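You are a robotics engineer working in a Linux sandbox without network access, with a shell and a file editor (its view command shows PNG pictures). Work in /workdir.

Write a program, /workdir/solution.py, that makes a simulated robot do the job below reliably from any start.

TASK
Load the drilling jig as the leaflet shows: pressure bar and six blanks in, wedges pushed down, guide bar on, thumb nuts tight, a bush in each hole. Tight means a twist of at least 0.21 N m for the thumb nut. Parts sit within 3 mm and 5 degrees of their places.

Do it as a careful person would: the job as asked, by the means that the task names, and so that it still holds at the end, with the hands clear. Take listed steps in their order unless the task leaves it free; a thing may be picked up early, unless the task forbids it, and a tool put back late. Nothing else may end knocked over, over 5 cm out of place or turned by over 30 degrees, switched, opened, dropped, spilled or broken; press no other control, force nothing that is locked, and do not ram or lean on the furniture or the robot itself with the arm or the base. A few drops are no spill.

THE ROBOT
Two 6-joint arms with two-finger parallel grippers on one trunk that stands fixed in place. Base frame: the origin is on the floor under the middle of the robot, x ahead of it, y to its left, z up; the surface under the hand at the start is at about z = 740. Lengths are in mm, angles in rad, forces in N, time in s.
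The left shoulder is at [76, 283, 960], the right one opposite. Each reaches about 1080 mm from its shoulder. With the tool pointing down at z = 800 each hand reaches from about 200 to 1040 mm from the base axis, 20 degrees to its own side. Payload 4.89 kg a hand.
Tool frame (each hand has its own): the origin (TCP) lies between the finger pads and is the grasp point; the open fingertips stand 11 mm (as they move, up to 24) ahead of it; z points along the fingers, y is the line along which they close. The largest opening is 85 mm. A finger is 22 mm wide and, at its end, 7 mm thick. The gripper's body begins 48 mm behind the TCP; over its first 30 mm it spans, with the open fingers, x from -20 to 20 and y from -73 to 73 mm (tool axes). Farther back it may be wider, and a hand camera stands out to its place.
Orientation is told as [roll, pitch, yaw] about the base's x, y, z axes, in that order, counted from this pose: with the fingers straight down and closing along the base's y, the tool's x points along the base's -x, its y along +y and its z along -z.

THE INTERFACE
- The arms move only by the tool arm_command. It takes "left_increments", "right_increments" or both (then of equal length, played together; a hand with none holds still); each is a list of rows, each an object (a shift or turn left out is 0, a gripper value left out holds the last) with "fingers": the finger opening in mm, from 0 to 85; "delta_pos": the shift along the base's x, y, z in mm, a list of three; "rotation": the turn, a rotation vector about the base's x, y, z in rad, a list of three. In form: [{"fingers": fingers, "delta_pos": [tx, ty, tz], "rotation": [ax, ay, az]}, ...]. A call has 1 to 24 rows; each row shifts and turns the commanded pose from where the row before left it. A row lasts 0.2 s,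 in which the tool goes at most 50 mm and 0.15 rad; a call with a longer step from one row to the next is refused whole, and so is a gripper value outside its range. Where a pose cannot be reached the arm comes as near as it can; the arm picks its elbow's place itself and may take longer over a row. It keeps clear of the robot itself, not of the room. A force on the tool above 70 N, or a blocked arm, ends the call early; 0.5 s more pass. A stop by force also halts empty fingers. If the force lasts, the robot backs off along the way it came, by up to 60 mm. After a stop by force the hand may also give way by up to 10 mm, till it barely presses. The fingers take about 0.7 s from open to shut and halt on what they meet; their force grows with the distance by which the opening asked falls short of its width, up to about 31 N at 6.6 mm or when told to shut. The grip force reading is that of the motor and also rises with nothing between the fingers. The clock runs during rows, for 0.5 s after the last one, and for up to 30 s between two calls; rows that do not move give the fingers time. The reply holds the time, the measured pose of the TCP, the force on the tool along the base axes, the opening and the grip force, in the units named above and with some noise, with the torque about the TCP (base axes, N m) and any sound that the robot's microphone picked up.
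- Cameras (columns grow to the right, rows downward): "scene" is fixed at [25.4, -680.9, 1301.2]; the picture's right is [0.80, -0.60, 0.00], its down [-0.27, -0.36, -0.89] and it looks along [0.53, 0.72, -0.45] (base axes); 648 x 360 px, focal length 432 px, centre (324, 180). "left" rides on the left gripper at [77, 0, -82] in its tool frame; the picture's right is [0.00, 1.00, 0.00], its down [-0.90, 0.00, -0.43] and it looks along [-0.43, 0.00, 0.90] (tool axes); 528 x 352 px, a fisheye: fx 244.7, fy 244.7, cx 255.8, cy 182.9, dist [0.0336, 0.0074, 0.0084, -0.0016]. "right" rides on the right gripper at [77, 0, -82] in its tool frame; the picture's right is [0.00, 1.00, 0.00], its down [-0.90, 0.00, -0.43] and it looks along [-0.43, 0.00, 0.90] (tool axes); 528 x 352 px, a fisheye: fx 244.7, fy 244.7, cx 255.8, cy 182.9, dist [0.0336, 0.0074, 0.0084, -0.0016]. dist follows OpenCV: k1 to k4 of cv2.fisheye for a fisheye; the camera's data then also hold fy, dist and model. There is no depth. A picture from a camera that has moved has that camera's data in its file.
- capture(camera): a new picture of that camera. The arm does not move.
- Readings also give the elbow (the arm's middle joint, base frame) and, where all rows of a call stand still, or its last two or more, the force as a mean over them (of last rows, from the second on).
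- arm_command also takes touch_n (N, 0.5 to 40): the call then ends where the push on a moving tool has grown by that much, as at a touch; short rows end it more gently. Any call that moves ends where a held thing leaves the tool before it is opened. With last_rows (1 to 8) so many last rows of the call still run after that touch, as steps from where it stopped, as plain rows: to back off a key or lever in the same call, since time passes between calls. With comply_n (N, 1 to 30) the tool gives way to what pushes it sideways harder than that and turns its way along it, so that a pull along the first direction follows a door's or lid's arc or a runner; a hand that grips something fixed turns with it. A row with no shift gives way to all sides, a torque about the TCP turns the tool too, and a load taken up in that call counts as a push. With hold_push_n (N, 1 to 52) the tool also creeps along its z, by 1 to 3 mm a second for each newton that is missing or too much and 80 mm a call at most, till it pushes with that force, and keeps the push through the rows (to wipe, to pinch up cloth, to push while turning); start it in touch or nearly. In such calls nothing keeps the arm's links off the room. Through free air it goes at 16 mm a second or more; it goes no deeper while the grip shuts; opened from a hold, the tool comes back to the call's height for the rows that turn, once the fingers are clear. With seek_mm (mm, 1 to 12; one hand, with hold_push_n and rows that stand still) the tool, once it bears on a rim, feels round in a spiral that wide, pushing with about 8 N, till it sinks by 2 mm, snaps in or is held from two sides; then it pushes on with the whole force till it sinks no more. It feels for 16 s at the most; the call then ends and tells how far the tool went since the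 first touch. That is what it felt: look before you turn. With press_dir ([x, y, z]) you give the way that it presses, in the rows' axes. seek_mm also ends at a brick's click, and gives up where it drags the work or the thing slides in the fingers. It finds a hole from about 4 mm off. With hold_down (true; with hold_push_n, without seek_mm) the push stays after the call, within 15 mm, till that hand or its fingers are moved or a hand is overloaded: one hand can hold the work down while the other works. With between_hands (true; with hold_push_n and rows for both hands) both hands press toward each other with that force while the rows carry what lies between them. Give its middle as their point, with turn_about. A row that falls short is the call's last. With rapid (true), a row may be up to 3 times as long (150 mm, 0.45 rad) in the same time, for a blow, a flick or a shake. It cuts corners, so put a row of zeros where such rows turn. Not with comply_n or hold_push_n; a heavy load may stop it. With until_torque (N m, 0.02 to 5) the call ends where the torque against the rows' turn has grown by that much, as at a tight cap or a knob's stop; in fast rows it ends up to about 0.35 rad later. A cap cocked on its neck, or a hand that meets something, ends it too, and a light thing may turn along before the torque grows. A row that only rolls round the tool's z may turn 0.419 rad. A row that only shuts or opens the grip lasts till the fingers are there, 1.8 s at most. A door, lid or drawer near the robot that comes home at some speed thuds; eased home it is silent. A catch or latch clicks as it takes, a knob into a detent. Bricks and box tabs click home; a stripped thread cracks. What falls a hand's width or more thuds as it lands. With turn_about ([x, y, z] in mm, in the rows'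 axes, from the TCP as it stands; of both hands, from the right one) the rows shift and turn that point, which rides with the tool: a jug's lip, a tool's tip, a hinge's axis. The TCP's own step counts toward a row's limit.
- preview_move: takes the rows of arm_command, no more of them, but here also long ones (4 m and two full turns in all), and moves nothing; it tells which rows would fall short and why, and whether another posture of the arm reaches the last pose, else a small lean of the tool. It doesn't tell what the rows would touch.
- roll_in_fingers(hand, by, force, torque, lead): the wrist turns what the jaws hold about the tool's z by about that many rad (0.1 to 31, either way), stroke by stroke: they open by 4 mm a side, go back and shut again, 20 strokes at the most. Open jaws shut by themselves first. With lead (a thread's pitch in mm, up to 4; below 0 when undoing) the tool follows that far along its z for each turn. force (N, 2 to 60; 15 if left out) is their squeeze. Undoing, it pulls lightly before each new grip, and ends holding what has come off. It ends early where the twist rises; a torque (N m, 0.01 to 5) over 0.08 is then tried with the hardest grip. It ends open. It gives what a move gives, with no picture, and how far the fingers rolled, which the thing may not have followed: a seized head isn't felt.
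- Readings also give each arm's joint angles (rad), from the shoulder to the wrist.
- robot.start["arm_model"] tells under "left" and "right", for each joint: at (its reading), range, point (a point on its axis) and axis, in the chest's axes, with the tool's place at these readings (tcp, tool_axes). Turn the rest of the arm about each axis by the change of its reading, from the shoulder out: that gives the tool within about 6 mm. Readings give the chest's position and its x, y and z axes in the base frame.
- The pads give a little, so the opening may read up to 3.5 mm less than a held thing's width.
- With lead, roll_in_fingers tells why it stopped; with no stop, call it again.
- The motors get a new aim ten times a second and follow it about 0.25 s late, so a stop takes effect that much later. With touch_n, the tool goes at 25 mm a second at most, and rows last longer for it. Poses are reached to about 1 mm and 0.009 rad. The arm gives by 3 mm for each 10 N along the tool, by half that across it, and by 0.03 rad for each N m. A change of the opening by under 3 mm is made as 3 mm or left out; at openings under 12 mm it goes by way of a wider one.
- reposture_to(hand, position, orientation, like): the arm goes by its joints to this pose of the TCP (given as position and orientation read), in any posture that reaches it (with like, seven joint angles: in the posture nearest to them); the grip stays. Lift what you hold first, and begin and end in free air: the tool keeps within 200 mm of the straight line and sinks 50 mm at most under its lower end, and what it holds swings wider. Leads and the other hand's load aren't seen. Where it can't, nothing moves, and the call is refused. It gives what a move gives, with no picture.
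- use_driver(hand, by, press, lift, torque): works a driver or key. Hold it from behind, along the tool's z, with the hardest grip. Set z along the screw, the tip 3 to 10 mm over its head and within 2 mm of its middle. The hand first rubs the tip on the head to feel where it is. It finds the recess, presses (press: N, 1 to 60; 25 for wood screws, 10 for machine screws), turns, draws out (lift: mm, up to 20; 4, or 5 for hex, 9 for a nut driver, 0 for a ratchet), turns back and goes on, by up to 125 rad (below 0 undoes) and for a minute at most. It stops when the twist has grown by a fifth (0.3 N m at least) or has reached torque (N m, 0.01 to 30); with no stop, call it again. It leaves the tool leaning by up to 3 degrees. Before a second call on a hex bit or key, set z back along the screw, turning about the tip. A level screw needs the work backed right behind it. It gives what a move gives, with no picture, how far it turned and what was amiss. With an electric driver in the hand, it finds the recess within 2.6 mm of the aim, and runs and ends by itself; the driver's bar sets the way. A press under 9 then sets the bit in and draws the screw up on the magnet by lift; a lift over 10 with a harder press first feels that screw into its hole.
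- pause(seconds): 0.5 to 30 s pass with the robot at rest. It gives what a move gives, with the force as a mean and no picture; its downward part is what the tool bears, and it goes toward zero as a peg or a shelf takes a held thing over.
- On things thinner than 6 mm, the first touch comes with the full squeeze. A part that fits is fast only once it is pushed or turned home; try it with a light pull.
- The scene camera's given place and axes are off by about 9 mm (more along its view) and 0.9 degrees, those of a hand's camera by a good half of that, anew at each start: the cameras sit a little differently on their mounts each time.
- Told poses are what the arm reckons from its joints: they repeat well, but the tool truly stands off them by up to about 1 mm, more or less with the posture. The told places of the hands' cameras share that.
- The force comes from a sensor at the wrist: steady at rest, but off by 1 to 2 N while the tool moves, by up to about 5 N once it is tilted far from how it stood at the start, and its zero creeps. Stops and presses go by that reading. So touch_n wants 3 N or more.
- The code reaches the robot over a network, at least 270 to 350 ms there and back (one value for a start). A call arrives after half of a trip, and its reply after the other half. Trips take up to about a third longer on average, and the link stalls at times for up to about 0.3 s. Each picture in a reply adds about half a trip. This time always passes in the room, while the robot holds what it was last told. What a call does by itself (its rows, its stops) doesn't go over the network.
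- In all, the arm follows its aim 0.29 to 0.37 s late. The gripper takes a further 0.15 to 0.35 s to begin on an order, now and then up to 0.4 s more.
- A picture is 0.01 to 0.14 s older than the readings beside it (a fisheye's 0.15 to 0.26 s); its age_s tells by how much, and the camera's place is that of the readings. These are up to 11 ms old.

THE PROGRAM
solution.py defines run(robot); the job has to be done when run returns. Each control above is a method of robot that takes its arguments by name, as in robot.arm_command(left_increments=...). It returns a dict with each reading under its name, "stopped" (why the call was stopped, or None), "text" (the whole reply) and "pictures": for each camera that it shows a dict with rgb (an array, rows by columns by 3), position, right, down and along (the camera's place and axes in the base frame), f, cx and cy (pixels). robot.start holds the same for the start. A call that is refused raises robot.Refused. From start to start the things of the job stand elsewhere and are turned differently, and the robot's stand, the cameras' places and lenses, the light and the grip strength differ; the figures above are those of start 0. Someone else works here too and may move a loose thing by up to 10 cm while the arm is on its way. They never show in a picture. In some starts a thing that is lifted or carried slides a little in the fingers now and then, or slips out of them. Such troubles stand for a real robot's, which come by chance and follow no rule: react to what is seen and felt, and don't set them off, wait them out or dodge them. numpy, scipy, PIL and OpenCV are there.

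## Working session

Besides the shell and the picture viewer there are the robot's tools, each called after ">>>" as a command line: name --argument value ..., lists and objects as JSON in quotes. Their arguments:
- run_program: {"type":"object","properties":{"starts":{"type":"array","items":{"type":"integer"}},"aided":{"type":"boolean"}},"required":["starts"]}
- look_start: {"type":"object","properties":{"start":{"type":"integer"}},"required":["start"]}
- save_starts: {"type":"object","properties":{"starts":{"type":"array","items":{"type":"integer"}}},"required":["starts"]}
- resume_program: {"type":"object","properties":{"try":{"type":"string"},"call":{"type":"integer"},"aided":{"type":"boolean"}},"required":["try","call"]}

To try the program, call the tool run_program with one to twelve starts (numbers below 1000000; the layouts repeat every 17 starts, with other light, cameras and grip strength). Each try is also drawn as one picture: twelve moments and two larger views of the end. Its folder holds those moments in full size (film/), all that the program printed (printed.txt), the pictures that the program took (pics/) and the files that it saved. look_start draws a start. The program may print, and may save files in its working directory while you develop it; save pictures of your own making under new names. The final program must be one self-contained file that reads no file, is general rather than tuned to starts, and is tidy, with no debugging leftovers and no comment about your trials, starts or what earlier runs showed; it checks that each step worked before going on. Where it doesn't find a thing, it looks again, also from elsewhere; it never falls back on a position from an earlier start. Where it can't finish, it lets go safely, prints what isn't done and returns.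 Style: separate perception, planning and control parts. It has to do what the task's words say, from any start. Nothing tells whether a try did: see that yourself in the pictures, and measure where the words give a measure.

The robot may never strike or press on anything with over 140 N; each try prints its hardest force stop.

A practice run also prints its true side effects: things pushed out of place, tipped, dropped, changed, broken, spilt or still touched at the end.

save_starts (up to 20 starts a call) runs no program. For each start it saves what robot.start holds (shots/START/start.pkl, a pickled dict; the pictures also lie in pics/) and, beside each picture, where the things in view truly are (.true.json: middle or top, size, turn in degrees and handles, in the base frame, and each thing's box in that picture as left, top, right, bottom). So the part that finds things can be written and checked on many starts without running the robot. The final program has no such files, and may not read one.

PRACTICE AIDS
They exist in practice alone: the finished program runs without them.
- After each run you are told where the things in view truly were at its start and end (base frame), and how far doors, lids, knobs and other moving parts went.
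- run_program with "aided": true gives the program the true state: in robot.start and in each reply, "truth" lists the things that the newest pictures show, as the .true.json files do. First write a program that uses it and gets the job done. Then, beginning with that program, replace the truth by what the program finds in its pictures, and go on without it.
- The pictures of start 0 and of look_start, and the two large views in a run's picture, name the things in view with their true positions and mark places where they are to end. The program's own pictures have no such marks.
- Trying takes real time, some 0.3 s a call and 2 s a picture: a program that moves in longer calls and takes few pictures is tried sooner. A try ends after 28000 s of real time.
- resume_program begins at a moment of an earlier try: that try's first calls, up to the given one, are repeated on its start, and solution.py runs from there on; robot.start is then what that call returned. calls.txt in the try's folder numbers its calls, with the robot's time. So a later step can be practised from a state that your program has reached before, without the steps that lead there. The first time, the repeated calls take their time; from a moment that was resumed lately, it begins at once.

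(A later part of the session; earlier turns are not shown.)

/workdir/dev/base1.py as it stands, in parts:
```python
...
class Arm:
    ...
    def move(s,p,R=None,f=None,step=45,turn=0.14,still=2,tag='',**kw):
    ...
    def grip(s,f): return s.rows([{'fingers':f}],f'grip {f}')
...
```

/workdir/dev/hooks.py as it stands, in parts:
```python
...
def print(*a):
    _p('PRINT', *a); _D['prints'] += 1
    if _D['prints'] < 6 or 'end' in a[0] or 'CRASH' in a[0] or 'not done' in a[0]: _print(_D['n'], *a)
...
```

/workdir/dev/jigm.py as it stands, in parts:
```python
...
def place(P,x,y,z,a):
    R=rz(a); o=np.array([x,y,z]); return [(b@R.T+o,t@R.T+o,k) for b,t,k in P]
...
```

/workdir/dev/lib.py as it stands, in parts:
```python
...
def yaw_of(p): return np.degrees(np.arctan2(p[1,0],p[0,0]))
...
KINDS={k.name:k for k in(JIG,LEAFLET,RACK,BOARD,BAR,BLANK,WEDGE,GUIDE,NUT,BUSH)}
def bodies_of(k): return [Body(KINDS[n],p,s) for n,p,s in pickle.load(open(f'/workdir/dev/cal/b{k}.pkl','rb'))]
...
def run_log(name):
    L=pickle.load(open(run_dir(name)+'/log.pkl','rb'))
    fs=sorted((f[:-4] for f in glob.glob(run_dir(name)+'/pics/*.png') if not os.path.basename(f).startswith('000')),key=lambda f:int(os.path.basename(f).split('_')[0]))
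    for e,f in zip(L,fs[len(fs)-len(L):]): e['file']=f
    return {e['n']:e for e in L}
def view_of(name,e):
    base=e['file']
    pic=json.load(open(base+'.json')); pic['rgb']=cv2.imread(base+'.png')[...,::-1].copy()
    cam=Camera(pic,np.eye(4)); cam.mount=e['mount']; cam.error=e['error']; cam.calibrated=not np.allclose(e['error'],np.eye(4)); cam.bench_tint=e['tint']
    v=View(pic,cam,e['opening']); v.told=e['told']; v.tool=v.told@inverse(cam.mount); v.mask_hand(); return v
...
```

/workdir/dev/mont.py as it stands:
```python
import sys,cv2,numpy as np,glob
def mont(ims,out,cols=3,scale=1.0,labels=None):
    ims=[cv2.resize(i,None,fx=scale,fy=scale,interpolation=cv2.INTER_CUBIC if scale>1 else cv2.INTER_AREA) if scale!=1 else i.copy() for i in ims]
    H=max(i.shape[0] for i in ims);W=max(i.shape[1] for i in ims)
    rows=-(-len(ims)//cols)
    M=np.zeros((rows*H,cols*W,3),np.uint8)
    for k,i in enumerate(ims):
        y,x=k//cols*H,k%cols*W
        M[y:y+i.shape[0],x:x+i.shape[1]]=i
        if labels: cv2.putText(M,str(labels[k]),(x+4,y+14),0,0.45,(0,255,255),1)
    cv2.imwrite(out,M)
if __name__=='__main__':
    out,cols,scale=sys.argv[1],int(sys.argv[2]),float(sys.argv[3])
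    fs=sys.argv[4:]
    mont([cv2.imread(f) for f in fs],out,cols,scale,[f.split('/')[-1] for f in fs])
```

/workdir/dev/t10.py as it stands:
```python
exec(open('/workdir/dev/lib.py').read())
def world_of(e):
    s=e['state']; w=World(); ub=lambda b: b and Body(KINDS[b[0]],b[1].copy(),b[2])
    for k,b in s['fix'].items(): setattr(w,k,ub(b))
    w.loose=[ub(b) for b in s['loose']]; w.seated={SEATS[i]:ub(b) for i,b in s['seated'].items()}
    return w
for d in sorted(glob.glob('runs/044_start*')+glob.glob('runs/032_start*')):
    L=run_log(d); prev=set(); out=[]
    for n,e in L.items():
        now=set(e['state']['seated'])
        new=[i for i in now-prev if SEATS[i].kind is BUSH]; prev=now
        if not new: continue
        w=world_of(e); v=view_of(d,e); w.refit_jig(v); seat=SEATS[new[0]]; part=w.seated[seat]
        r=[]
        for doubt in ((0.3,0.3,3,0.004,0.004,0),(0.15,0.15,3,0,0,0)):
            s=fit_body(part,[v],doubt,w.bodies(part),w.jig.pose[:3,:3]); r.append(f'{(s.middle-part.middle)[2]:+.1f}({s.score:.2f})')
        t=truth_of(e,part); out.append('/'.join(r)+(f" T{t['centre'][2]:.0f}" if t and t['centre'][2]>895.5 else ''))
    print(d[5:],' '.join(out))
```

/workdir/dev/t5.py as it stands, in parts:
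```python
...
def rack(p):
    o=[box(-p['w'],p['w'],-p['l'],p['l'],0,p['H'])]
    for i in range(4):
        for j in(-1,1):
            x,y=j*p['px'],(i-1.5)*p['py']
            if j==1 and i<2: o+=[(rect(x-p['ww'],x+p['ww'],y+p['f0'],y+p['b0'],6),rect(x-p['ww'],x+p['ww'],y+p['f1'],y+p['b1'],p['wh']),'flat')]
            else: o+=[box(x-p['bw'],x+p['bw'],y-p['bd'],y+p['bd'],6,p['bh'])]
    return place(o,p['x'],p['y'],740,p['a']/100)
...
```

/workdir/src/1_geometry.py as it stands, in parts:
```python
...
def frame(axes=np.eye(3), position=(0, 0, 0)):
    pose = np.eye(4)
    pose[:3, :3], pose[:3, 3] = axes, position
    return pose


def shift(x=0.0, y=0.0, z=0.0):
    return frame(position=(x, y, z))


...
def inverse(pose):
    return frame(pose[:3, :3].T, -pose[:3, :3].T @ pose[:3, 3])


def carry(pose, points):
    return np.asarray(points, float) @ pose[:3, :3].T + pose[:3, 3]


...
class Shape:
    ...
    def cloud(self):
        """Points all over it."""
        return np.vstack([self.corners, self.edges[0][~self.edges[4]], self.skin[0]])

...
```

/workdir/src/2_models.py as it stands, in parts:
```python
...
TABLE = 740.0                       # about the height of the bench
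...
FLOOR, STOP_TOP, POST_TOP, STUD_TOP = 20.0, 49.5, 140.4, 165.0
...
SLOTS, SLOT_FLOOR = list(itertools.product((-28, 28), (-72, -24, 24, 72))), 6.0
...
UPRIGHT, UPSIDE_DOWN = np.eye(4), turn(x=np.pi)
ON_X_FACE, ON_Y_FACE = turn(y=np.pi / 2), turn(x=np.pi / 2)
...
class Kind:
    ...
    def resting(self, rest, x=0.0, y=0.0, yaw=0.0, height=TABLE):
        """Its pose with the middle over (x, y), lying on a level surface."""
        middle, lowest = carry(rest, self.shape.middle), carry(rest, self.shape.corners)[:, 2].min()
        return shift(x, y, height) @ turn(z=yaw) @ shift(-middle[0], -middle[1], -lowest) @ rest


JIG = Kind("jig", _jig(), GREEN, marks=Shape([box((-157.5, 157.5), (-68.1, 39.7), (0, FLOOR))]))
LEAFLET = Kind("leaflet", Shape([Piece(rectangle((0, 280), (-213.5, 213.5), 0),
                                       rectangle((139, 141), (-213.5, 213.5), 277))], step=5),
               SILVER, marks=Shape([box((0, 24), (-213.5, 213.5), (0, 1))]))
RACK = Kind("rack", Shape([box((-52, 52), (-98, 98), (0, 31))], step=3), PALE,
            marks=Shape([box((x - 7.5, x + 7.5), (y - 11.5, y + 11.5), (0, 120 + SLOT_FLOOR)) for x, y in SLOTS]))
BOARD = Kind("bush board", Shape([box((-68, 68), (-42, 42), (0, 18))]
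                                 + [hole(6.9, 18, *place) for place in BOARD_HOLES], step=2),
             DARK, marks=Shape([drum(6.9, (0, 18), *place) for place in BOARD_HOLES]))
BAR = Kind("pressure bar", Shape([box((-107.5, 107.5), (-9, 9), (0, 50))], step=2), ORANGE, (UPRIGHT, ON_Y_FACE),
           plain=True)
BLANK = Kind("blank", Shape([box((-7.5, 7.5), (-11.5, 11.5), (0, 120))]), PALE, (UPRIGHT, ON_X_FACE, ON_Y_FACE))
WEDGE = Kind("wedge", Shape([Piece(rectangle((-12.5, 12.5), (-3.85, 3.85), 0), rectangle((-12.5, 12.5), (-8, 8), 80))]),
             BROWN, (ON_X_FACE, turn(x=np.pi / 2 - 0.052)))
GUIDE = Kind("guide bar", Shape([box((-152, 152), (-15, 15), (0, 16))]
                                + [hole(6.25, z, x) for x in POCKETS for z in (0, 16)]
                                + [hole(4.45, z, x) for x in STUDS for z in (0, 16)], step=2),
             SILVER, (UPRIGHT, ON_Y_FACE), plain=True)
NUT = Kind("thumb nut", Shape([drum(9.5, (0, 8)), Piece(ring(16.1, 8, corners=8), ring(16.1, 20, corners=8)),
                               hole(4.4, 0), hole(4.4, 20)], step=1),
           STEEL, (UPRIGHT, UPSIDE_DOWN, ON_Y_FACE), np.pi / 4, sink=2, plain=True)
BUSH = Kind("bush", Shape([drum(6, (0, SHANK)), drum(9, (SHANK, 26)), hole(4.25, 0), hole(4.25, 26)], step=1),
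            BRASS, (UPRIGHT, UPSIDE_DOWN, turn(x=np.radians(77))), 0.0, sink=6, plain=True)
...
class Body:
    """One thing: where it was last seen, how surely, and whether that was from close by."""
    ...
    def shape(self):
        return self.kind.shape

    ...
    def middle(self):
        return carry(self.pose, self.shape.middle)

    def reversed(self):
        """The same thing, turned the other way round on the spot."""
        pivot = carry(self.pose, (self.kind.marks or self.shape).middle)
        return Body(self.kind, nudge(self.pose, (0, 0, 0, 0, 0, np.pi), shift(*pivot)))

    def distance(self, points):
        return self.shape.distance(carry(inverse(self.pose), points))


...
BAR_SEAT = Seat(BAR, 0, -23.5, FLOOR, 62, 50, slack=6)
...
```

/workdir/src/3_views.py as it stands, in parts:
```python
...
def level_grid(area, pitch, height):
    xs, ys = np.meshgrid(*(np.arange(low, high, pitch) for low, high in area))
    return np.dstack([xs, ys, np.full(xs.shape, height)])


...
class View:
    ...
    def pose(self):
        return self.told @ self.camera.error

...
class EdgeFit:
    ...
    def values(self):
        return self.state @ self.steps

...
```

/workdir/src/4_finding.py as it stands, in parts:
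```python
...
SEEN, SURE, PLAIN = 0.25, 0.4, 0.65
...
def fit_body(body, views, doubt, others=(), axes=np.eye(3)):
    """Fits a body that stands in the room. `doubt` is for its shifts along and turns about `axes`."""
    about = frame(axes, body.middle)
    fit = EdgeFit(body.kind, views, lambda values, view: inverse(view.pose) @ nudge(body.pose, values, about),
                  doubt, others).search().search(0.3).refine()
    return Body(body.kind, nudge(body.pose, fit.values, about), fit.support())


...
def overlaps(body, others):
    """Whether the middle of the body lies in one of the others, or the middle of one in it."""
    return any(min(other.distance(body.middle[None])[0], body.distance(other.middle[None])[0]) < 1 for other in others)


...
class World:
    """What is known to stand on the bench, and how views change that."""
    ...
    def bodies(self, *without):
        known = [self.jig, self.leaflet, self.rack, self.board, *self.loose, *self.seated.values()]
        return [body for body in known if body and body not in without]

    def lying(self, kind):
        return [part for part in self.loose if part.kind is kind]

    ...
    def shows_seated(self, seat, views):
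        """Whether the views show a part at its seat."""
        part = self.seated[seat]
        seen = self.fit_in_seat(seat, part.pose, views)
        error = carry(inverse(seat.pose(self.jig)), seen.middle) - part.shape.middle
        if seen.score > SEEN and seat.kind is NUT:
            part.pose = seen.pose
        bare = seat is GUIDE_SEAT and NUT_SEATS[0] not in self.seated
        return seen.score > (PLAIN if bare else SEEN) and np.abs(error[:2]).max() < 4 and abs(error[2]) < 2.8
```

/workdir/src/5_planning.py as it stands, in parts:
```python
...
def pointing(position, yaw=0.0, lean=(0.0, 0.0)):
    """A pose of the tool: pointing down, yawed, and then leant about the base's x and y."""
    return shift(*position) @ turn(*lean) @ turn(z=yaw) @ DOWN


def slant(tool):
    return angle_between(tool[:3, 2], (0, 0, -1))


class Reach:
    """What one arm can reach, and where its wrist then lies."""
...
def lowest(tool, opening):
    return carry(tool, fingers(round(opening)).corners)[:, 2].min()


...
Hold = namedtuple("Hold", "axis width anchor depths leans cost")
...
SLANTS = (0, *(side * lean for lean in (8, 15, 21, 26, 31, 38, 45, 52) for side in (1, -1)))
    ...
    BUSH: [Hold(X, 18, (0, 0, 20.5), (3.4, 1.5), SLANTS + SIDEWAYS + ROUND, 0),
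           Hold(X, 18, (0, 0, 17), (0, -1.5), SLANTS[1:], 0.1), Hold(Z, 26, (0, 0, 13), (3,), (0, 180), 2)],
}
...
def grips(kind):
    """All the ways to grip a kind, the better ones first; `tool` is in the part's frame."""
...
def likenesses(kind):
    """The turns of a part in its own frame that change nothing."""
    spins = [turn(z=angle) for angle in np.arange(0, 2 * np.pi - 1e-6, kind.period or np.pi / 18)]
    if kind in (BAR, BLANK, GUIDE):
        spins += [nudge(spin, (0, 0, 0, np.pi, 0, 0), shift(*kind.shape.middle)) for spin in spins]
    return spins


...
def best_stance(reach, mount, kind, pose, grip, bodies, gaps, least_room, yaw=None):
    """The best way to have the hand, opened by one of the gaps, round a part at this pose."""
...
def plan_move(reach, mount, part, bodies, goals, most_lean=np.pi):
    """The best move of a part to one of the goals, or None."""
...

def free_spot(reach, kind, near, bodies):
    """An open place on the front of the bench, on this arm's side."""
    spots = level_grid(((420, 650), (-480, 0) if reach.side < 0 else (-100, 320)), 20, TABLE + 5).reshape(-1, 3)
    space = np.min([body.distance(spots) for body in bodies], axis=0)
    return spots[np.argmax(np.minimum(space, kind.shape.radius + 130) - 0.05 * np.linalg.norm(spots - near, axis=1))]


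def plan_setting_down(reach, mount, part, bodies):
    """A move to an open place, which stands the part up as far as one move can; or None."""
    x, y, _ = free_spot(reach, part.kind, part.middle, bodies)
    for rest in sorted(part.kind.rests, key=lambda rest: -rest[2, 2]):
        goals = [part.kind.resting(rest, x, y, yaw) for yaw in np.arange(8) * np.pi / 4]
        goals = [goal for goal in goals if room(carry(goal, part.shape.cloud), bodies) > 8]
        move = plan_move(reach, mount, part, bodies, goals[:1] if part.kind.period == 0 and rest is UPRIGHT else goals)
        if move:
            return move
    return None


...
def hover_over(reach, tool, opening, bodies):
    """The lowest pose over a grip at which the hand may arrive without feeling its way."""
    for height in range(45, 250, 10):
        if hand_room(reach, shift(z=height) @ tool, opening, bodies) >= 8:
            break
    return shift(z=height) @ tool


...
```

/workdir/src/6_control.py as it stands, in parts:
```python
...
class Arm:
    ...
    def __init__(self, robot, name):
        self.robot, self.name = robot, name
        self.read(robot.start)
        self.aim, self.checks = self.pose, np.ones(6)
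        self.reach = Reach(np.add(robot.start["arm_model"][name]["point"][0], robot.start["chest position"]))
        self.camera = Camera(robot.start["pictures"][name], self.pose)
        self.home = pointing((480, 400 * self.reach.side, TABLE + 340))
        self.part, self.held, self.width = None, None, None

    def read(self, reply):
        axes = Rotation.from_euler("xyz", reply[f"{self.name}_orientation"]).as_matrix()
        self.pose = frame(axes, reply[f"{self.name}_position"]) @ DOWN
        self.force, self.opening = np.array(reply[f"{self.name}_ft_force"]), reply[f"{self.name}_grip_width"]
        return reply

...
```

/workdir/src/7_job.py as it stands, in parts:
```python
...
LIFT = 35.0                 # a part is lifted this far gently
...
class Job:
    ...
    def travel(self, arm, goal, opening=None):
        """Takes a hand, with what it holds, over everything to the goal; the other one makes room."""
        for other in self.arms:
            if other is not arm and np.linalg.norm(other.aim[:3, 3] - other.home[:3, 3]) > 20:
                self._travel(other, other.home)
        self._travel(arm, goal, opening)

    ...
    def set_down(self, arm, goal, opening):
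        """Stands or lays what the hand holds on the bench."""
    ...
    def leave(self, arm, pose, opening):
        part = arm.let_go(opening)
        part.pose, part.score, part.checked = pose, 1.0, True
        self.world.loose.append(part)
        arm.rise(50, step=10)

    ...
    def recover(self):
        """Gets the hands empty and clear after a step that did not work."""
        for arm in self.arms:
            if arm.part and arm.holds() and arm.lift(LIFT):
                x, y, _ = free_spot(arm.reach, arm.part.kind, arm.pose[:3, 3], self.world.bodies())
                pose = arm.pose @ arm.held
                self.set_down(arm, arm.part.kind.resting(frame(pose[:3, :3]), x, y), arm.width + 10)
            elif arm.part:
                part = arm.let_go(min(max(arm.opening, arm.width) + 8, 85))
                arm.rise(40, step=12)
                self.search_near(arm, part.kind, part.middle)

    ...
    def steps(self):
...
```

```bash
cd /workdir; python3 - <<'EOF'
def sub(path, old, new):
    s=open(path).read(); assert s.count(old)==1,(path,old,s.count(old)); open(path,'w').write(s.replace(old,new))
F='src/4_finding.py'
sub(F,'''        error = carry(inverse(seat.pose(self.jig)), seen.middle) - part.shape.middle
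        if seen.score > SEEN and seat.kind is NUT:
            part.pose = seen.pose
''','''        x, y, z = seen.middle - part.middle
''')
sub(F,'np.abs(error[:2]).max() < 4 and abs(error[2]) < 2.8','np.hypot(x, y) < 4 and abs(z) < 2.8')
EOF
for f in dev/t9.py dev/t7.py dev/t6.py; do echo "--- $f"; head -c 1800 $f; done; python3 - <<'EOF'
exec(open('/workdir/dev/lib.py').read())
import collections
G=collections.defaultdict(list)
for k in range(17):
    B=bodies_of(k)
    for b in B:
        if b.kind in (BAR,GUIDE,NUT,BUSH):
            P=carry(b.pose,b.shape.cloud)
            d=[(o.distance(P).min(),o.kind.name) for o in B if o is not b and o.kind not in (BLANK,WEDGE)]
            G[b.kind.name].append((round(min(d)[0]),min(d)[1][:3],k))
    print(k,*[f'{b.kind.name[:5]}{b.middle[:2].round().astype(int).tolist()}{yaw_of(b.pose):.0f}' for b in B if b.kind in (JIG,LEAFLET,RACK,BOARD,BAR,GUIDE)])
for k,v in G.items(): print(k,sorted(v)[:14])
EOF
```

```text
--- dev/t9.py
import sys
exec(open('/workdir/dev/lib.py').read())
def iou(b,views,shown):
    a=t=0
    for view,sh in zip(views,shown):
        own=(view.silhouette(b.shape,b.pose)&sh)>0
        if own.any():
            _,labels=cv2.connectedComponents((view.coloured(b.kind.colour)>0.5)&sh)
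            patch=np.isin(labels,labels[own])&(labels>0)
            a+=own.sum()*(own&patch).sum()/(own|patch).sum(); t+=own.sum()
    return a/(t+1)
for k in map(int,sys.argv[1:]):
    V,jig,T=survey_cal(k); B=bodies_of(k); F=[b for b in B if b.kind in (JIG,LEAFLET,RACK,BOARD,BLANK,WEDGE)]
    out=[]; t=time.process_time()
    for kind,n in ((BAR,1),(GUIDE,1),(NUT,2),(BUSH,6)):
        f=find_lying(kind,V,BENCH,n,F); shown=[v.besides(F) for v in V]; F+=f[:n]; own=[b for b in B if b.kind is kind]
        def tag(b):
            d=min(np.linalg.norm(o.middle-b.middle) for o in own)
            return f"{b.score*100:.0f}/{iou(b,V,shown)*100:.0f}"+('' if b.upright else 'L')+('x' if d>3 else '')
        out.append(' '.join(map(tag,f)))
    print(k,' | '.join(out),f'{time.process_time()-t:.0f}s',flush=True)
--- dev/t7.py
from jigm import *
import sys
from mont import mont
P,H,HL=pickle.load(open('p3.pkl','rb'))
vs=loadrun(sys.argv[1],'right')
def nut(p):
    a=p['a']/100
    return [cyl(p['x'],p['y'],9.5,p['z'],p['z']+8),(ring(p['x'],p['y'],16.1,p['z']+8,8,a),ring(p['x'],p['y'],16.1,p['z']+20,8,a),'flat'),mark(p['x'],p['y'],4.4,p['z']+20)]
ims=[]
for n in vs:
    w=float(sys.argv[2]) if len(sys.argv)>2 else 45
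    v=vs[n]; Rt=v.R@CAMR.T; pt=v.p-Rt@CAMP
    best=None
    for a in(0,20,40,60):
        q=fit([v],nut,dict(H,x=pt[0],y=pt[1],z=pt[2]-28.8,a=a),['x','y','z','a'],he,rngs=(5,3,2,1.5),verbose=False,w=w)
        if best is None or q['_mad']<best['_mad']: best=q
    q=best; print(n,pt,[round(float(q[k]),2) for k in 'xyza'],q['_mad'])
    ims.append(draw(v,nut(q),he(q),w=w,crop=(200,180,310,290),S=4))
mont(ims,'../v/a.png',3)
--- dev/t6.py
from jigm import *
P,H,HL=pickle.load(open('p3.pkl','rb'))
L=pickle.load(open('../runs/004_start0/log.pkl','rb'))
for hand,HH,idx in(('right',H,[13,14,15,16,17,18,19,20,21,22,23,24,25,26,27]),('left',HL,range(28,39))):
    A=[];B=[]
    for i in idx:
        l=L[i]; assert l['hand']==hand,(i,l['hand'])
        a=V(l['reply']['pictures'][hand]); b=V(l['reply']['pictures'][hand]); s=l['state']
        Rt=rpy(*s[hand+'_orientation']); pt=np.array(s[hand+'_position'])
        b.R=Rt@CAMR; b.p=pt+Rt@CAMP; A.append(a);B.append(b)
        print(Rt.T@(a.p-b.p),1000*Rot.from_matrix(Rt.T@a.R@b.R.T@Rt).as_rotvec(), s[hand+'_position'],s[hand+'_orientation'])
    for vs in(A,B):
        fr=HE+['jx','jy','jz','ja']
        q=fit(vs,jig,{**P,**HH},fr,he,rngs=(2,1.5,1.5),verbose=False); print([round(float(q[k]),2) for k in fr],q['_mad'])
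0 jig[623, 19]-90 leafl[936, 50]-0 rack[546, 259]-88 bush [652, -286]-0 press[466, 86]129 guide[621, -196]176
1 jig[723, -34]-90 leafl[1047, 60]0 rack[584, 224]110 bush [885, -292]154 press[595, -25]89 guide[508, -55]99
2 jig[723, -77]-90 leafl[1036, -74]-0 rack[611, 134]119 bush [752, -383]180 press[541, -77]41 guide[627, -284]178
3 jig[621, 24]-90 leafl[880, 134]-5 rack[514, 237]112 bush [650, -281]-180 press[470, -6]91 guide[621, -194]179
4 jig[622, -27]-90 leafl[928, 60]4 rack[502, 241]-85 bush [651, -332]180 press[436, -103]178 guide[626, -237]-0
5 jig[674, -30]-90 leafl[986, -34]0 rack[676, 231]63 bush [703, -335]-180 press[410, -104]174 guide[673, -248]2
6 jig[672, -26]-90 leafl[984, 63]-1 rack[658, 224]-72 bush [702, -331]180 press[590, -32]80 guide[670, -227]178
7 jig[674, -31]-90 leafl[982, -21]-1 rack[586, 249]-81 bush [703, -336]0 press[464, 6]12 guide[623, -233]169
8 jig[625, 17]-90 leafl[892, 78]6 rack[535, 290]70 bush [653, -288]-0 press[494, 72]96 guide[609, -208]0
9 jig[625, -79]-90 leafl[937, -82]0 rack[672, 202]-87 bush [654, -384]-0 press[486, 99]7 guide[374, -161]113
10 jig[631, 20]-90 leafl[912, 121]-7 rack[571, 263]89 bush [660, -286]180 press[544, 9]91 guide[471, -42]92
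11 jig[674, 19]-90 leafl[986, 16]-0 rack[695, 272]-79 bush [703, -285]0 press[452, 140]110 guide[678, -190]-0
12 jig[677, -27]-90 leafl[994, -46]-0 rack[624, 259]-95 bush [706, -332]-0 press[455, 60]57 guide[460, -218]180
13 jig[679, 20]-90 leafl[991, 16]-0 rack[576, 297]104 bush [708, -285]180 press[470, -121]4 guide[683, -190]-0
14 jig[625, -27]-90 leafl[936, -30]0 rack[491, 201]-84 bush [654, -332]-0 press[489, 16]130 guide[627, -242]4
15 jig[671, 19]-90 leafl[990, 59]0 rack[702, 287]-108 bush [701, -286]-0 press[554, 48]103 guide[440, -25]89
16 jig[628, 72]-90 leafl[947, 85]1 rack[582, 321]-81 bush [657, -233]180 press[408, 63]8 guide[623, -148]2
pressure bar [(1, 'jig', 6), (6, 'jig', 14), (19, 'jig', 9), (23, 'bus', 8), (24, 'jig', 10), (25, 'jig', 4), (28, 'bus', 3), (28, 'jig', 0), (30, 'bus', 13), (31, 'jig', 15), (42, 'bus', 5), (42, 'jig', 2), (48, 'gui', 1), (49, 'jig', 7)]
guide bar [(14, 'lea', 11), (15, 'lea', 13), (15, 'lea', 14), (18, 'bus', 7), (19, 'jig', 12), (19, 'lea', 5), (22, 'bus', 8), (24, 'bus', 0), (26, 'bus', 16), (26, 'jig', 6), (27, 'bus', 4), (28, 'bus', 3), (30, 'thu', 1), (35, 'jig', 2)]
thumb nut [(17, 'bus', 12), (19, 'bus', 14), (21, 'bus', 2), (26, 'bus', 6), (26, 'jig', 9), (28, 'bus', 7), (29, 'bus', 9), (29, 'bus', 11), (29, 'jig', 11), (30, 'gui', 1), (31, 'bus', 4), (34, 'bus', 7), (36, 'bus', 8), (39, 'bus', 16)]
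bush [(4, 'jig', 8), (9, 'bus', 1), (18, 'bus', 4), (18, 'thu', 14), (22, 'jig', 5), (22, 'jig', 10), (22, 'lea', 4), (23, 'lea', 12), (24, 'gui', 0), (26, 'bus', 3), (26, 'bus', 5), (26, 'bus', 7), (26, 'bus', 15), (26, 'bus', 16)]
```

```bash
cd /workdir; cat > dev/stress.py <<'EOF'
"""stress.py FIRST LAST: runs the job's planning on random layouts, with parts teleported."""
exec(open('/workdir/dev/lib.py').read())
S=pickle.load(open('/workdir/runs/048_start57/start.pkl','rb')); MOUNT=run_log('048_start57'); MOUNT=next(iter(MOUNT.values()))['mount']
def gap(b,others):
    P=carry(b.pose,b.shape.cloud)
    return min(min(o.distance(P).min(),b.distance(carry(o.pose,o.shape.cloud[::3])).min()) for o in others)
def layout(seed):
    r=np.random.default_rng(seed); B=bodies_of(seed%17); w=World()
    w.jig,w.leaflet,w.board=(next(b for b in B if b.kind is k) for k in (JIG,LEAFLET,BOARD))
    jx,jy=w.jig.pose[:2,3]
    def put(kind,rest,xs,ys,yaws,least):
        while True:
            b=Body(kind,kind.resting(rest,r.uniform(*xs),r.uniform(*ys),r.uniform(*yaws)),r.uniform(.6,.9),True)
            if gap(b,w.bodies())>least and (np.hypot(*b.middle[:2])<960): return b
    w.rack=put(RACK,UPRIGHT,(480,720),(jy+200,jy+310),(1.0,2.1),3)
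    if r.random()<.5: w.rack=w.rack.reversed()
    near=sorted(SLOTS,key=lambda s:(round(carry(w.rack.pose@shift(s[0],0,0),(0,0,0))[1]),carry(w.rack.pose,(*s,0))[0]))
    w.loose=[Body(WEDGE if i<2 else BLANK,w.rack.pose@shift(*s,SLOT_FLOOR),r.uniform(.4,.6)) for i,s in enumerate(near)]
    w.loose.append(put(GUIDE,UPRIGHT,(370,720),(jy-260,jy+20),(0,np.pi),6))
    w.loose.append(put(BAR,UPRIGHT,(380,640),(jy-150,jy+190),(0,np.pi),1))
    for kind,n in ((NUT,2),(BUSH,6)):
        for _ in range(n):
            i=r.choice(3,p=(.9,.03,.07)); w.loose.append(put(kind,kind.rests[i],(330,900),(-540,jy+90),(0,6.28),3 if i==2 else 8))
    return w
class Fake:
    def __init__(s,name):
        s.name=name; s.reach=Reach(np.add(S['arm_model'][name]['point'][0],S['chest position'])); s.camera=type('C',(),{'mount':MOUNT}); s.part=None
        s.home=s.aim=pointing((480,400*s.reach.side,TABLE+340)); s.opening=85
    def go(s,*c,opening=None,**k): s.aim=s.pose=c[-1]; s.opening=s.opening if opening is None else opening
class Dry(Job):
    def __init__(s,w): s.left,s.right=Fake('left'),Fake('right'); s.arms=(s.right,s.left); s.world=w; s.notes=[]
    def pick(s,arm,part,move):
        tool=move.pick.pose@move.grip.tool
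        s.travel(arm,hover_over(arm.reach,tool,move.pick.opening,s.world.bodies()),move.pick.opening)
        s.world.loose.remove(part); arm.part,arm.held,arm.opening=part,inverse(move.grip.tool),move.grip.width; arm.aim=shift(z=LIFT)@tool
        return True
    def put_aside(s,arm,move):
        s.notes.append('aside '+arm.part.kind.name[:4]); s.travel(arm,shift(z=45)@move.place.pose@move.grip.tool); s.drop(arm,move)
    def drag(s,arm,move): s.notes.append('drag '+arm.part.kind.name[:4]); s.drop(arm,move)
    def drop(s,arm,move):
        part,arm.part=arm.part,None; part.pose=move.place.pose; part.score=1; s.world.loose.append(part); arm.aim=shift(z=50)@move.place.pose@move.grip.tool
    def put_in(s,seat,arm,move):
        s.travel(arm,shift(z=seat.entry)@move.place.pose@move.grip.tool)
        part,arm.part=arm.part,None; part.pose=seat.pose(s.world.jig); s.world.seated[seat]=part; arm.aim=shift(z=50)@move.place.pose@move.grip.tool
    def close_up_bar(s): s.world.seated[BAR_SEAT].pose=s.world.jig.pose@shift(0,-20.5,FLOOR)
    def push_wedge(s,seat): pass
if __name__=='__main__':
  for seed in range(int(sys.argv[1]),int(sys.argv[2])):
    j=Dry(layout(seed)); t=time.time(); res='ok'
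    for name,step in j.steps()[1:-1]:
        try: step()
        except Trouble as e:
            kind=next((k for k in KINDS.values() if k.name in name),None)
            res=f'FAIL {name}: {e} '+' '.join(f'{b.middle[:2].round()} up{b.pose[2,2]:.1f} gap{gap(b,j.world.bodies(b)):.0f}' for b in j.world.lying(kind)); break
    print(seed,res,j.notes,f'{time.time()-t:.0f}s',flush=True)
EOF
(OMP_NUM_THREADS=1 python3 dev/stress.py 0 60 > /tmp/s1.txt 2>&1 &) ; (OMP_NUM_THREADS=1 python3 dev/stress.py 60 120 > /tmp/s2.txt 2>&1 &); sleep 560; cat /tmp/s1.txt /tmp/s2.txt | grep -v " ok " | cut -c1-260; cat /tmp/s[12].txt | wc -l
```

```text
1 FAIL bush in place: the bush is not to be brought to the jig [ 816. -186.] up1.0 gap31 [621. -91.] up1.0 gap38 [ 779. -426.] up1.0 gap115 [ 334. -155.] up1.0 gap273 [ 520. -380.] up-1.0 gap180 ['aside bush', 'aside bush', 'aside bush', 'aside bush', 'aside b
2 FAIL bush in place: the bush is not to be brought to the jig [ 387. -519.] up1.0 gap94 [ 767. -315.] up1.0 gap17 [ 587. -270.] up1.0 gap73 [ 499. -535.] up1.0 gap94 [ 420. -360.] up0.2 gap137 ['aside bush', 'aside bush', 'aside bush', 'aside bush', 'aside bu
5 FAIL bush in place: the bush is not to be brought to the jig [ 331. -288.] up1.0 gap148 [ 561. -496.] up1.0 gap110 [391. -21.] up1.0 gap219 [ 604. -267.] up1.0 gap23 [ 480. -360.] up-1.0 gap136 ['aside bush', 'aside bush', 'aside bush', 'aside bush', 'aside 
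26 FAIL bush in place: the bush is not to be brought to the jig [ 509. -378.] up1.0 gap68 [ 847. -425.] up0.2 gap104 [ 490. -501.] up1.0 gap13 [ 474. -527.] up1.0 gap13 [424. -21.] up1.0 gap137 [ 420. -240.] up-1.0 gap142 ['aside bush', 'aside bush', 'aside bu
28 FAIL bush in place: the bush is not to be brought to the jig [ 440. -440.] up0.2 gap175 ['aside thum', 'aside thum', 'aside bush', 'aside bush', 'aside bush', 'aside bush', 'aside bush', 'aside bush', 'aside bush'] 13s
31 FAIL bush in place: the bush is not to be brought to the jig [ 459. -102.] up1.0 gap23 [ 843. -406.] up1.0 gap112 [ 406. -532.] up1.0 gap156 [495. -83.] up1.0 gap23 [ 440. -360.] up-1.0 gap137 ['aside bush', 'aside bush', 'aside bush', 'aside bush', 'aside 
60 FAIL thumb nut in place: the thumb nut is not to be brought to the jig [ 352. -268.] up1.0 gap61 [ 460. -480.] up0.0 gap99 ['aside thum', 'aside thum', 'aside thum', 'aside thum', 'aside thum', 'aside thum', 'aside thum', 'aside thum', 'aside thum', 'aside 
65 FAIL bush in place: the bush is not to be brought to the jig [ 751. -411.] up1.0 gap28 [771. -21.] up1.0 gap16 [ 523. -347.] up1.0 gap54 [ 697. -211.] up1.0 gap18 [ 586. -253.] up1.0 gap28 [ 440. -480.] up-1.0 gap137 ['aside bush', 'aside bush', 'aside bush
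67 FAIL bush in place: the bush is not to be brought to the jig [ 468. -289.] up1.0 gap112 [724.  23.] up1.0 gap34 [ 335. -479.] up1.0 gap148 [ 699. -150.] up0.2 gap20 [497. -58.] up1.0 gap67 [ 500. -460.] up-1.0 gap148 ['aside bush', 'aside bush', 'aside bush
71 FAIL pressure bar in place: there is no room to grip the pressure bar [621. 206.] up1.0 gap1 ['aside thum'] 2s
83 FAIL bush in place: the bush is not to be brought to the jig [534.  78.] up1.0 gap74 [ 420. -380.] up0.2 gap192 ['aside thum', 'aside thum', 'aside bush', 'aside bush', 'aside bush', 'aside bush', 'aside bush', 'aside bush', 'aside bush', 'aside bush'] 15s
87 FAIL bush in place: the bush is not to be brought to the jig [ 463. -491.] up1.0 gap102 [ 669. -442.] up1.0 gap11 [ 496. -262.] up1.0 gap95 [ 556. -371.] up1.0 gap76 [ 461. -370.] up1.0 gap76 [500. -40.] up-1.0 gap159 ['aside bush', 'aside bush', 'aside bus
97 FAIL bush in place: the bush is not to be brought to the jig [ 670. -408.] up1.0 gap26 [ 403. -286.] up1.0 gap46 [ 559. -357.] up0.2 gap54 [568. -22.] up1.0 gap45 [ 439. -339.] up1.0 gap46 [ 420. -480.] up-1.0 gap124 ['aside bush', 'aside bush', 'aside bush
99 FAIL bush in place: the bush is not to be brought to the jig [ 840. -453.] up1.0 gap110 [ 454. -495.] up1.0 gap31 [ 475. -300.] up1.0 gap53 [ 410. -516.] up1.0 gap31 [ 477. -229.] up1.0 gap53 [420. -80.] up-1.0 gap141 ['aside bush', 'aside bush', 'aside bus
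80
```

```bash
cd /workdir; pkill -f stress.py; cat > /tmp/t.py <<'EOF'
import sys; sys.argv=['x']; __name__='m'
exec(open('/workdir/dev/stress.py').read())
arm=Fake('right')
for kind in (BUSH,NUT):
  for y in (-480,-300,-100):
    row=[]
    for x in (420,480,540,600,680):
        n=0
        for yaw in np.arange(8)*np.pi/4:
            b=Body(kind,kind.resting(kind.rests[2],x,y,yaw))
            goals=[kind.resting(UPRIGHT,x,y,a) for a in (np.arange(8)*np.pi/4 if kind.period else [0])][:1]
            n+=plan_move(arm.reach,MOUNT,b,[],goals) is not None
        row.append(n)
    print(kind.name,y,row,flush=True)
EOF
time python3 /tmp/t.py
```

```text
bush -480 [6, 8, 8, 8, 8]
bush -300 [6, 8, 8, 8, 8]
bush -100 [8, 8, 8, 8, 8]
thumb nut -480 [5, 7, 8, 8, 8]
thumb nut -300 [6, 6, 8, 8, 8]
thumb nut -100 [8, 8, 8, 8, 6]
real	1m43.407s
user	1m43.539s
sys	0m0.036s
```

```bash
cd /workdir; python3 - <<'EOF'
def sub(path, old, new):
    s=open(path).read(); assert s.count(old)==1,(path,old,s.count(old)); open(path,'w').write(s.replace(old,new))
P='src/5_planning.py'; J='src/7_job.py'
sub(P,'''def free_spot(reach, kind, near, bodies):
    """An open place on the front of the bench, on this arm's side."""
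    spots = level_grid(((420, 650), (-480, 0) if reach.side < 0 else (-100, 320)), 20, TABLE + 5).reshape(-1, 3)
    space = np.min([body.distance(spots) for body in bodies], axis=0)
    return spots[np.argmax(np.minimum(space, kind.shape.radius + 130) - 0.05 * np.linalg.norm(spots - near, axis=1))]
''','''def free_spot(reach, part, bodies):
    """An open place for a part on this arm's side; farther out if the hand will have to lean there."""
    area = (420, 650) if part.upright else (530, 680), (-480, 0) if reach.side < 0 else (-100, 320)
    spots = level_grid(area, 20, TABLE + 5).reshape(-1, 3)
    space = np.minimum(np.min([body.distance(spots) for body in bodies], axis=0), part.shape.radius + 130)
    return spots[np.argmax(space - 0.05 * np.linalg.norm(spots - part.middle, axis=1)), :2]
''')
sub(P,'''    x, y, _ = free_spot(reach, part.kind, part.middle, bodies)
    for rest in sorted(part.kind.rests, key=lambda rest: -rest[2, 2]):
        goals = [part.kind.resting(rest, x, y, yaw) for yaw in np.arange(8) * np.pi / 4]
''','''    x, y = free_spot(reach, part, bodies)
    for rest in sorted(part.kind.rests, key=lambda rest: -rest[2, 2]):
        drop = 0 if part.upright or rest is UPRIGHT else 3
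        goals = [part.kind.resting(rest, x, y, yaw, TABLE + drop) for yaw in np.arange(8) * np.pi / 4]
''')
sub(P,'''           Hold(X, 18, (0, 0, 17), (0, -1.5), SLANTS[1:], 0.1), Hold(Z, 26, (0, 0, 13), (3,), (0, 180), 2)],''',
'''           Hold(X, 18, (0, 0, 17), (0, -1.5), SLANTS[1:], 0.1), Hold(Z, 26, (0, 0, 13), (3,), (0, 180), 2),
           Hold(X, 12, (0, 0, 8), (0,), (128, -128), 2)],''')
sub(J,'''                x, y, _ = free_spot(arm.reach, arm.part.kind, arm.pose[:3, 3], self.world.bodies())
                pose = arm.pose @ arm.held
                self.set_down(arm, arm.part.kind.resting(frame(pose[:3, :3]), x, y), arm.width + 10)
''','''                part = replace(arm.part, pose=arm.pose @ arm.held)
                spot = free_spot(arm.reach, part, self.world.bodies())
                self.set_down(arm, part.kind.resting(frame(part.pose[:3, :3]), *spot), arm.width + 10)
''')
sub(J,'part.pose, part.score, part.checked = pose, 1.0, True','part.pose, part.score, part.checked = pose, 1.0, False')
s=open('dev/stress.py').read().replace("part.score=1; s.world","part.score=1; part.checked=True; s.world").replace("for seed in range(int(sys.argv[1]),int(sys.argv[2])):","for seed in (range(int(sys.argv[1]),int(sys.argv[2])) if len(sys.argv)==3 else map(int,sys.argv[1:])):")
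open('dev/stress.py','w').write(s)
EOF
(OMP_NUM_THREADS=1 python3 dev/stress.py 1 2 5 26 28 31 > /tmp/s1.txt 2>&1 &) ; OMP_NUM_THREADS=1 python3 dev/stress.py 60 65 67 83 87 97 99 > /tmp/s2.txt 2>&1; sleep 10; cat /tmp/s1.txt /tmp/s2.txt | cut -c1-300
```

```text
1 FAIL bush in place: the bush is not to be brought to the jig [ 816. -186.] up1.0 gap31 [621. -91.] up1.0 gap38 [ 779. -426.] up1.0 gap115 [ 334. -155.] up1.0 gap274 [ 530. -380.] up-1.0 gap180 ['aside bush', 'aside bush', 'aside bush', 'aside bush', 'aside bush', 'aside bush', 'aside bush', 'aside
2 ok ['aside bush', 'aside bush'] 15s
5 FAIL bush in place: the bush is not to be brought to the jig [ 331. -288.] up1.0 gap193 [ 561. -496.] up1.0 gap110 [391. -21.] up1.0 gap219 [ 604. -267.] up1.0 gap23 [ 530. -360.] up-1.0 gap96 ['aside bush', 'aside bush', 'aside bush', 'aside bush', 'aside bush', 'aside bush', 'aside bush', 'aside
26 FAIL bush in place: the bush is not to be brought to the jig [ 509. -378.] up1.0 gap47 [ 847. -425.] up0.2 gap104 [ 490. -501.] up1.0 gap13 [ 474. -527.] up1.0 gap13 [424. -21.] up1.0 gap137 [ 530. -440.] up-1.0 gap47 ['aside bush', 'aside bush', 'aside bush', 'aside bush', 'aside bush', 'aside b
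28 ok ['aside thum', 'aside thum', 'aside bush', 'aside bush', 'aside bush'] 14s
31 FAIL bush in place: the bush is not to be brought to the jig [ 459. -102.] up1.0 gap23 [ 843. -406.] up1.0 gap112 [ 406. -532.] up1.0 gap171 [495. -83.] up1.0 gap23 [ 670. -480.] up-1.0 gap97 ['aside bush', 'aside bush', 'aside bush', 'aside bush', 'aside bush', 'aside bush', 'aside bush', 'aside
60 ok ['aside thum', 'aside thum', 'aside bush'] 14s
65 FAIL bush in place: the bush is not to be brought to the jig [ 751. -411.] up1.0 gap28 [771. -21.] up1.0 gap16 [ 523. -347.] up1.0 gap54 [ 697. -211.] up1.0 gap18 [ 586. -253.] up1.0 gap28 [ 650. -480.] up-1.0 gap97 ['aside bush', 'aside bush', 'aside bush', 'aside bush', 'aside bush', 'aside bus
67 FAIL bush in place: the bush is not to be brought to the jig [ 468. -289.] up1.0 gap112 [724.  23.] up1.0 gap34 [ 335. -479.] up1.0 gap200 [ 699. -150.] up0.2 gap20 [497. -58.] up1.0 gap67 [ 550. -440.] up-1.0 gap154 ['aside bush', 'aside bush', 'aside bush', 'aside bush', 'aside bush', 'aside bu
83 ok ['aside thum', 'aside thum', 'aside bush', 'aside bush', 'aside bush', 'aside bush'] 17s
87 FAIL bush in place: the bush is not to be brought to the jig [ 463. -491.] up1.0 gap102 [ 669. -442.] up1.0 gap11 [ 496. -262.] up1.0 gap95 [ 556. -371.] up1.0 gap76 [ 461. -370.] up1.0 gap76 [530. -80.] up-1.0 gap129 ['aside bush', 'aside bush', 'aside bush', 'aside bush', 'aside bush', 'aside b
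97 FAIL bush in place: the bush is not to be brought to the jig [ 670. -408.] up1.0 gap26 [ 403. -286.] up1.0 gap46 [ 559. -357.] up0.2 gap54 [568. -22.] up1.0 gap45 [ 439. -339.] up1.0 gap46 [ 530. -480.] up-1.0 gap101 ['aside bush', 'aside bush', 'aside bush', 'aside bush', 'aside bush', 'aside bu
99 FAIL bush in place: the bush is not to be brought to the jig [ 840. -453.] up1.0 gap110 [ 454. -495.] up1.0 gap31 [ 475. -300.] up1.0 gap53 [ 410. -516.] up1.0 gap31 [ 477. -229.] up1.0 gap53 [ 650. -480.] up-1.0 gap97 ['aside bush', 'aside bush', 'aside bush', 'aside bush', 'aside bush', 'aside 
```

```bash
cd /workdir; cat > /tmp/t.py <<'EOF'
import sys; sys.argv=['x']; __name__='m'
exec(open('/workdir/dev/stress.py').read())
arm=Fake('right')
b=Body(BUSH,BUSH.resting(UPSIDE_DOWN,560,-380))
for g in grips(BUSH):
    if g.width==12:
        print(best_stance(arm.reach,MOUNT,BUSH,b.pose,g,[],(14,10,7),1.5).cost,[round(best_stance(arm.reach,MOUNT,BUSH,BUSH.resting(BUSH.rests[2],560,-380,a,TABLE+3),g,[],(10,7,4.5),.2).cost,1) for a in np.arange(8)*np.pi/4])
        p=BUSH.resting(BUSH.rests[2],560,-380,0,TABLE+3)
        print([(round(np.degrees(slant(p@l@g.tool))),round(lowest(p@l@g.tool,12)-TABLE,1)) for l in likenesses(BUSH)])
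EOF
python3 /tmp/t.py
```

```text
inf [np.float64(0.5), np.float64(0.6), inf, np.float64(0.6), np.float64(0.5), np.float64(0.5), np.float64(0.5), np.float64(0.5)]
[(155, np.float64(-92.6)), (153, np.float64(-102.3)), (149, np.float64(-108.9)), (143, np.float64(-112.3)), (137, np.float64(-112.2)), (129, np.float64(-108.7)), (121, np.float64(-102.0)), (114, np.float64(-92.1)), (106, np.float64(-82.4)), (98, np.float64(-71.6)), (90, np.float64(-58.7)), (83, np.float64(-45.8)), (76, np.float64(-31.8)), (69, np.float64(-16.9)), (63, np.float64(-5.7)), (58, np.float64(-3.6)), (54, np.float64(-2.1)), (52, np.float64(-0.1)), (51, np.float64(2.0)), (52, np.float64(-0.1)), (54, np.float64(-2.1)), (58, np.float64(-3.6)), (63, np.float64(-5.7)), (69, np.float64(-16.9)), (76, np.float64(-31.8)), (83, np.float64(-45.8)), (90, np.float64(-58.7)), (98, np.float64(-71.6)), (106, np.float64(-82.4)), (114, np.float64(-92.1)), (121, np.float64(-102.0)), (129, np.float64(-108.7)), (137, np.float64(-112.2)), (143, np.float64(-112.3)), (149, np.float64(-108.9)), (153, np.float64(-102.3))]
0.49711610074342116 [inf, inf, inf, inf, inf, inf, inf, inf]
[(51, np.float64(2.0)), (52, np.float64(-0.1)), (54, np.float64(-2.1)), (58, np.float64(-3.6)), (63, np.float64(-5.7)), (69, np.float64(-16.9)), (76, np.float64(-31.8)), (83, np.float64(-45.8)), (90, np.float64(-58.7)), (98, np.float64(-71.6)), (106, np.float64(-82.4)), (114, np.float64(-92.1)), (121, np.float64(-102.0)), (129, np.float64(-108.7)), (137, np.float64(-112.2)), (143, np.float64(-112.3)), (149, np.float64(-108.9)), (153, np.float64(-102.3)), (155, np.float64(-92.6)), (153, np.float64(-102.3)), (149, np.float64(-108.9)), (143, np.float64(-112.3)), (137, np.float64(-112.2)), (129, np.float64(-108.7)), (121, np.float64(-102.0)), (114, np.float64(-92.1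)), (106, np.float64(-82.4)), (98, np.float64(-71.6)), (90, np.float64(-58.7)), (83, np.float64(-45.8)), (76, np.float64(-31.8)), (69, np.float64(-16.9)), (63, np.float64(-5.7)), (58, np.float64(-3.6)), (54, np.float64(-2.1)), (52, np.float64(-0.1))]
```

```bash
cd /workdir; python3 - <<'EOF'
def sub(path, old, new):
    s=open(path).read(); assert s.count(old)==1,(path,old,s.count(old)); open(path,'w').write(s.replace(old,new))
P='src/5_planning.py'
sub(P,'Hold(X, 12, (0, 0, 8), (0,), (128, -128), 2)','Hold(X, 12, (0, 0, 8), (1,), (135, -135, 142, -142), 2)')
sub(P,'''    for rest in sorted(part.kind.rests, key=lambda rest: -rest[2, 2]):''','''    for rest in sorted(part.kind.rests + (ON_Y_FACE,) * (part.kind is BUSH), key=lambda rest: -rest[2, 2]):''')
EOF
(OMP_NUM_THREADS=1 python3 dev/stress.py 1 5 26 31 > /tmp/s1.txt 2>&1 &) ; OMP_NUM_THREADS=1 python3 dev/stress.py 65 67 87 97 99 > /tmp/s2.txt 2>&1; sleep 5; cat /tmp/s1.txt /tmp/s2.txt | cut -c1-300
(OMP_NUM_THREADS=1 python3 dev/stress.py 120 200 > /tmp/s1.txt 2>&1 &) ; (OMP_NUM_THREADS=1 python3 dev/stress.py 200 280 > /tmp/s2.txt 2>&1 &)
```

```text
1 ok ['aside bush', 'aside bush', 'aside bush'] 16s
5 ok ['aside bush', 'aside bush', 'aside bush'] 14s
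26 ok ['aside bush', 'aside bush', 'aside bush', 'aside bush'] 15s
31 ok ['aside bush', 'aside bush', 'aside bush'] 12s
65 ok ['aside bush', 'aside bush'] 12s
67 ok ['aside bush', 'aside bush', 'aside bush', 'aside bush'] 15s
87 ok ['aside bush', 'aside bush'] 16s
97 ok ['aside bush', 'aside bush', 'aside bush'] 13s
99 ok ['aside bush', 'aside bush'] 10s
```

```bash
cd /workdir; for f in runs/0[2-4]*/log.txt; do awk -v f=$f '/PLAN/{p=$0} /left the tool|does not hold/{ if (!(p in seen)) {seen[p]=1; print substr(f,6,12), substr(p,1,70), "||", substr($0,1,110)} }' $f; done; echo; for f in runs/0[2-4]*/log.txt; do awk -v f=$f '/PLAN/{p=$0} /fit1 [a-z ]+ 0\.[01]/{ print substr(f,6,12), substr(p,1,50), "||", substr($0,1,120) }' $f; done | head -30; ls -d runs/0[2-4]* | wc -l
```

```text
025_start39/ [210 556s] PLAN guide bar 0 right seat from [ 673.  -248.5  748. ] cos || [222 589s]    ! arm_command stopped in row 7 (right hand): the held thing left the tool; the commanded pose is
032_start45/ [206 529s] PLAN guide bar 0 right seat from [ 678.6 -189.9  748. ] cos || [225 575s]    ! arm_command stopped in row 6 (right hand): the held thing left the tool; the commanded pose is
032_start46/ [340 1196s] PLAN bush 85 right seat from [ 787.8 -213.4  753. ] cost 0 || [348 1216s]    ! arm_command stopped in row 9 (right hand): the held thing left the tool; the commanded pose i
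032_start56/ [346 1152s] PLAN bush -17 left seat from [787.5  64.3 753. ] cost 0.0  || [354 1172s]    ! arm_command stopped in row 5 (left hand): the held thing left the tool; the commanded pose is
044_start50/ [206 535s] PLAN guide bar 0 right seat from [ 619.  -149.7  748. ] cos || [213 552s]    ! arm_command stopped in row 6 (right hand): the held thing left the tool; the commanded pose is
044_start50/ [249 640s] PLAN thumb nut -135.1 right seat from [ 403.5 -194.2  750.  || [264 689s]    ! arm_command stopped in row 5 (right hand): the held thing left the tool; the commanded pose is
044_start55/ [43 83s] PLAN bush  right put_aside from [716.3 -22.5 753. ] cost 0.0  || [50 127s]    ! arm_command stopped in row 4 (right hand): the held thing left the tool; the commanded pose is 
048_start58/ [228 563s] PLAN guide bar 0 right seat from [ 623.4 -231.3  748. ] cos || [235 581s]    ! arm_command stopped in row 8 (right hand): the held thing left the tool; the commanded pose is

024_start39/ [211 560s] PLAN guide bar 0 right seat from [ 672. || [214 570s]    fit1 guide bar 0.08 d[ 2.2 -0.2  0. ] r[0.  0.  0.4] err[ 12.  -28.7   0. ] tilt0
024_start40/ [210 562s] PLAN guide bar 0 right seat from [ 670. || [213 573s]    fit1 guide bar 0.04 d[-1.7  1.8  0. ] r[0.  0.  0.2] err[77.3 17.9  0. ] tilt0
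024_start42/ [266 1005s] PLAN bush -85 right seat from [527.9 - || [268 1010s]    fit1 bush 0.00 d[-0.8 -0.2  0. ] r[0. 0. 0.] err[52.1 31.4  4. ] tilt90
032_start56/ [241 592s] PLAN guide bar 0 right seat from [ 673. || [244 600s]    fit1 guide bar 0.08 d[-0.4  0.2  0. ] r[0.  0.  1.2] err[  6.3 -29.9   0. ] tilt0
044_start48/ [313 1148s] PLAN bush 51 right seat from [ 772.7 - || [315 1155s]    fit1 bush 0.02 d[0.7 0.7 0. ] r[0. 0. 0.] err[66.4 -4.6  0. ] tilt0
044_start50/ [225 582s] PLAN guide bar 0 right seat from [ 619. || [228 586s]    fit1 guide bar 0.08 d[ 0.6 -6.2  0. ] r[0.  0.  0.4] err[ 92.  -23.2   0. ] tilt0
044_start55/ [297 1052s] PLAN bush -51 right seat from [ 733.   || [299 1059s]    fit1 bush 0.01 d[-0.2 -0.1  0. ] r[0. 0. 0.] err[-43.2  40.1   0. ] tilt0
048_start59/ [373 1260s] PLAN bush 51 right seat from [ 369.3 - || [375 1265s]    fit1 bush 0.01 d[-0.1 -0.1  0. ] r[0. 0. 0.] err[-74.8 -50.5   5. ] tilt77
048_start67/ [212 533s] PLAN guide bar 0 right seat from [ 618. || [215 541s]    fit1 guide bar 0.09 d[0.4 0.4 0. ] r[ 0.   0.  -0.7] err[ 68.2 -27.6   0. ] tilt0
59
```

```bash
cd /workdir; sleep 420; cat /tmp/s1.txt /tmp/s2.txt | grep -v " ok " | cut -c1-260; cat /tmp/s[12].txt | wc -l; cat > dev/t12.py <<'EOF'
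exec(open('/workdir/dev/t10.py').read().split('for d in')[0])
for d in sorted(glob.glob('runs/048_start*'))[:5]:
    L=run_log(d); out=[]
    for n,e in L.items():
        if e['hand']!='left' or not e['state']['fix']['board'] or e['held'] or not e['fits'] or e['fits'][0][0] not in('blank','wedge'): continue
        w=world_of(e); v=view_of(d,e); row=[]
        for slot in SLOTS:
            pose=w.rack.pose@shift(*slot,SLOT_FLOOR)
            if not overlaps(Body(BLANK,pose),w.loose):
                row.append(max(fit_body(Body(k,pose),[v],(0.7,0.7,0,0,0,0.01),w.bodies()).score for k in (BLANK,WEDGE)))
        if row: out.append(round(max(row),2))
    print(d,out)
EOF
python3 dev/t12.py
```

```text
156 FAIL bush in place: there is no room to grip the bush [694. -85.] up0.2 gap10 ['aside thum', 'aside thum', 'aside thum', 'aside bush', 'aside bush', 'aside bush'] 18s
77
runs/048_start57 [-0.03, -0.01, 0.01, 0.11, 0.26, 0.34, 0.25]
runs/048_start58 [0.04, 0.09, 0.06, 0.11, 0.08, 0.33, 0.25]
runs/048_start59 [-0.05, 0.17, 0.05, 0.05, 0.17, 0.35, 0.26]
runs/048_start60 [0.02, 0.08, 0.02, 0.05, 0.08, 0.23, 0.22]
runs/048_start67 [0.08, 0.07, 0.12, -0.0, 0.06, 0.28, 0.28]
```

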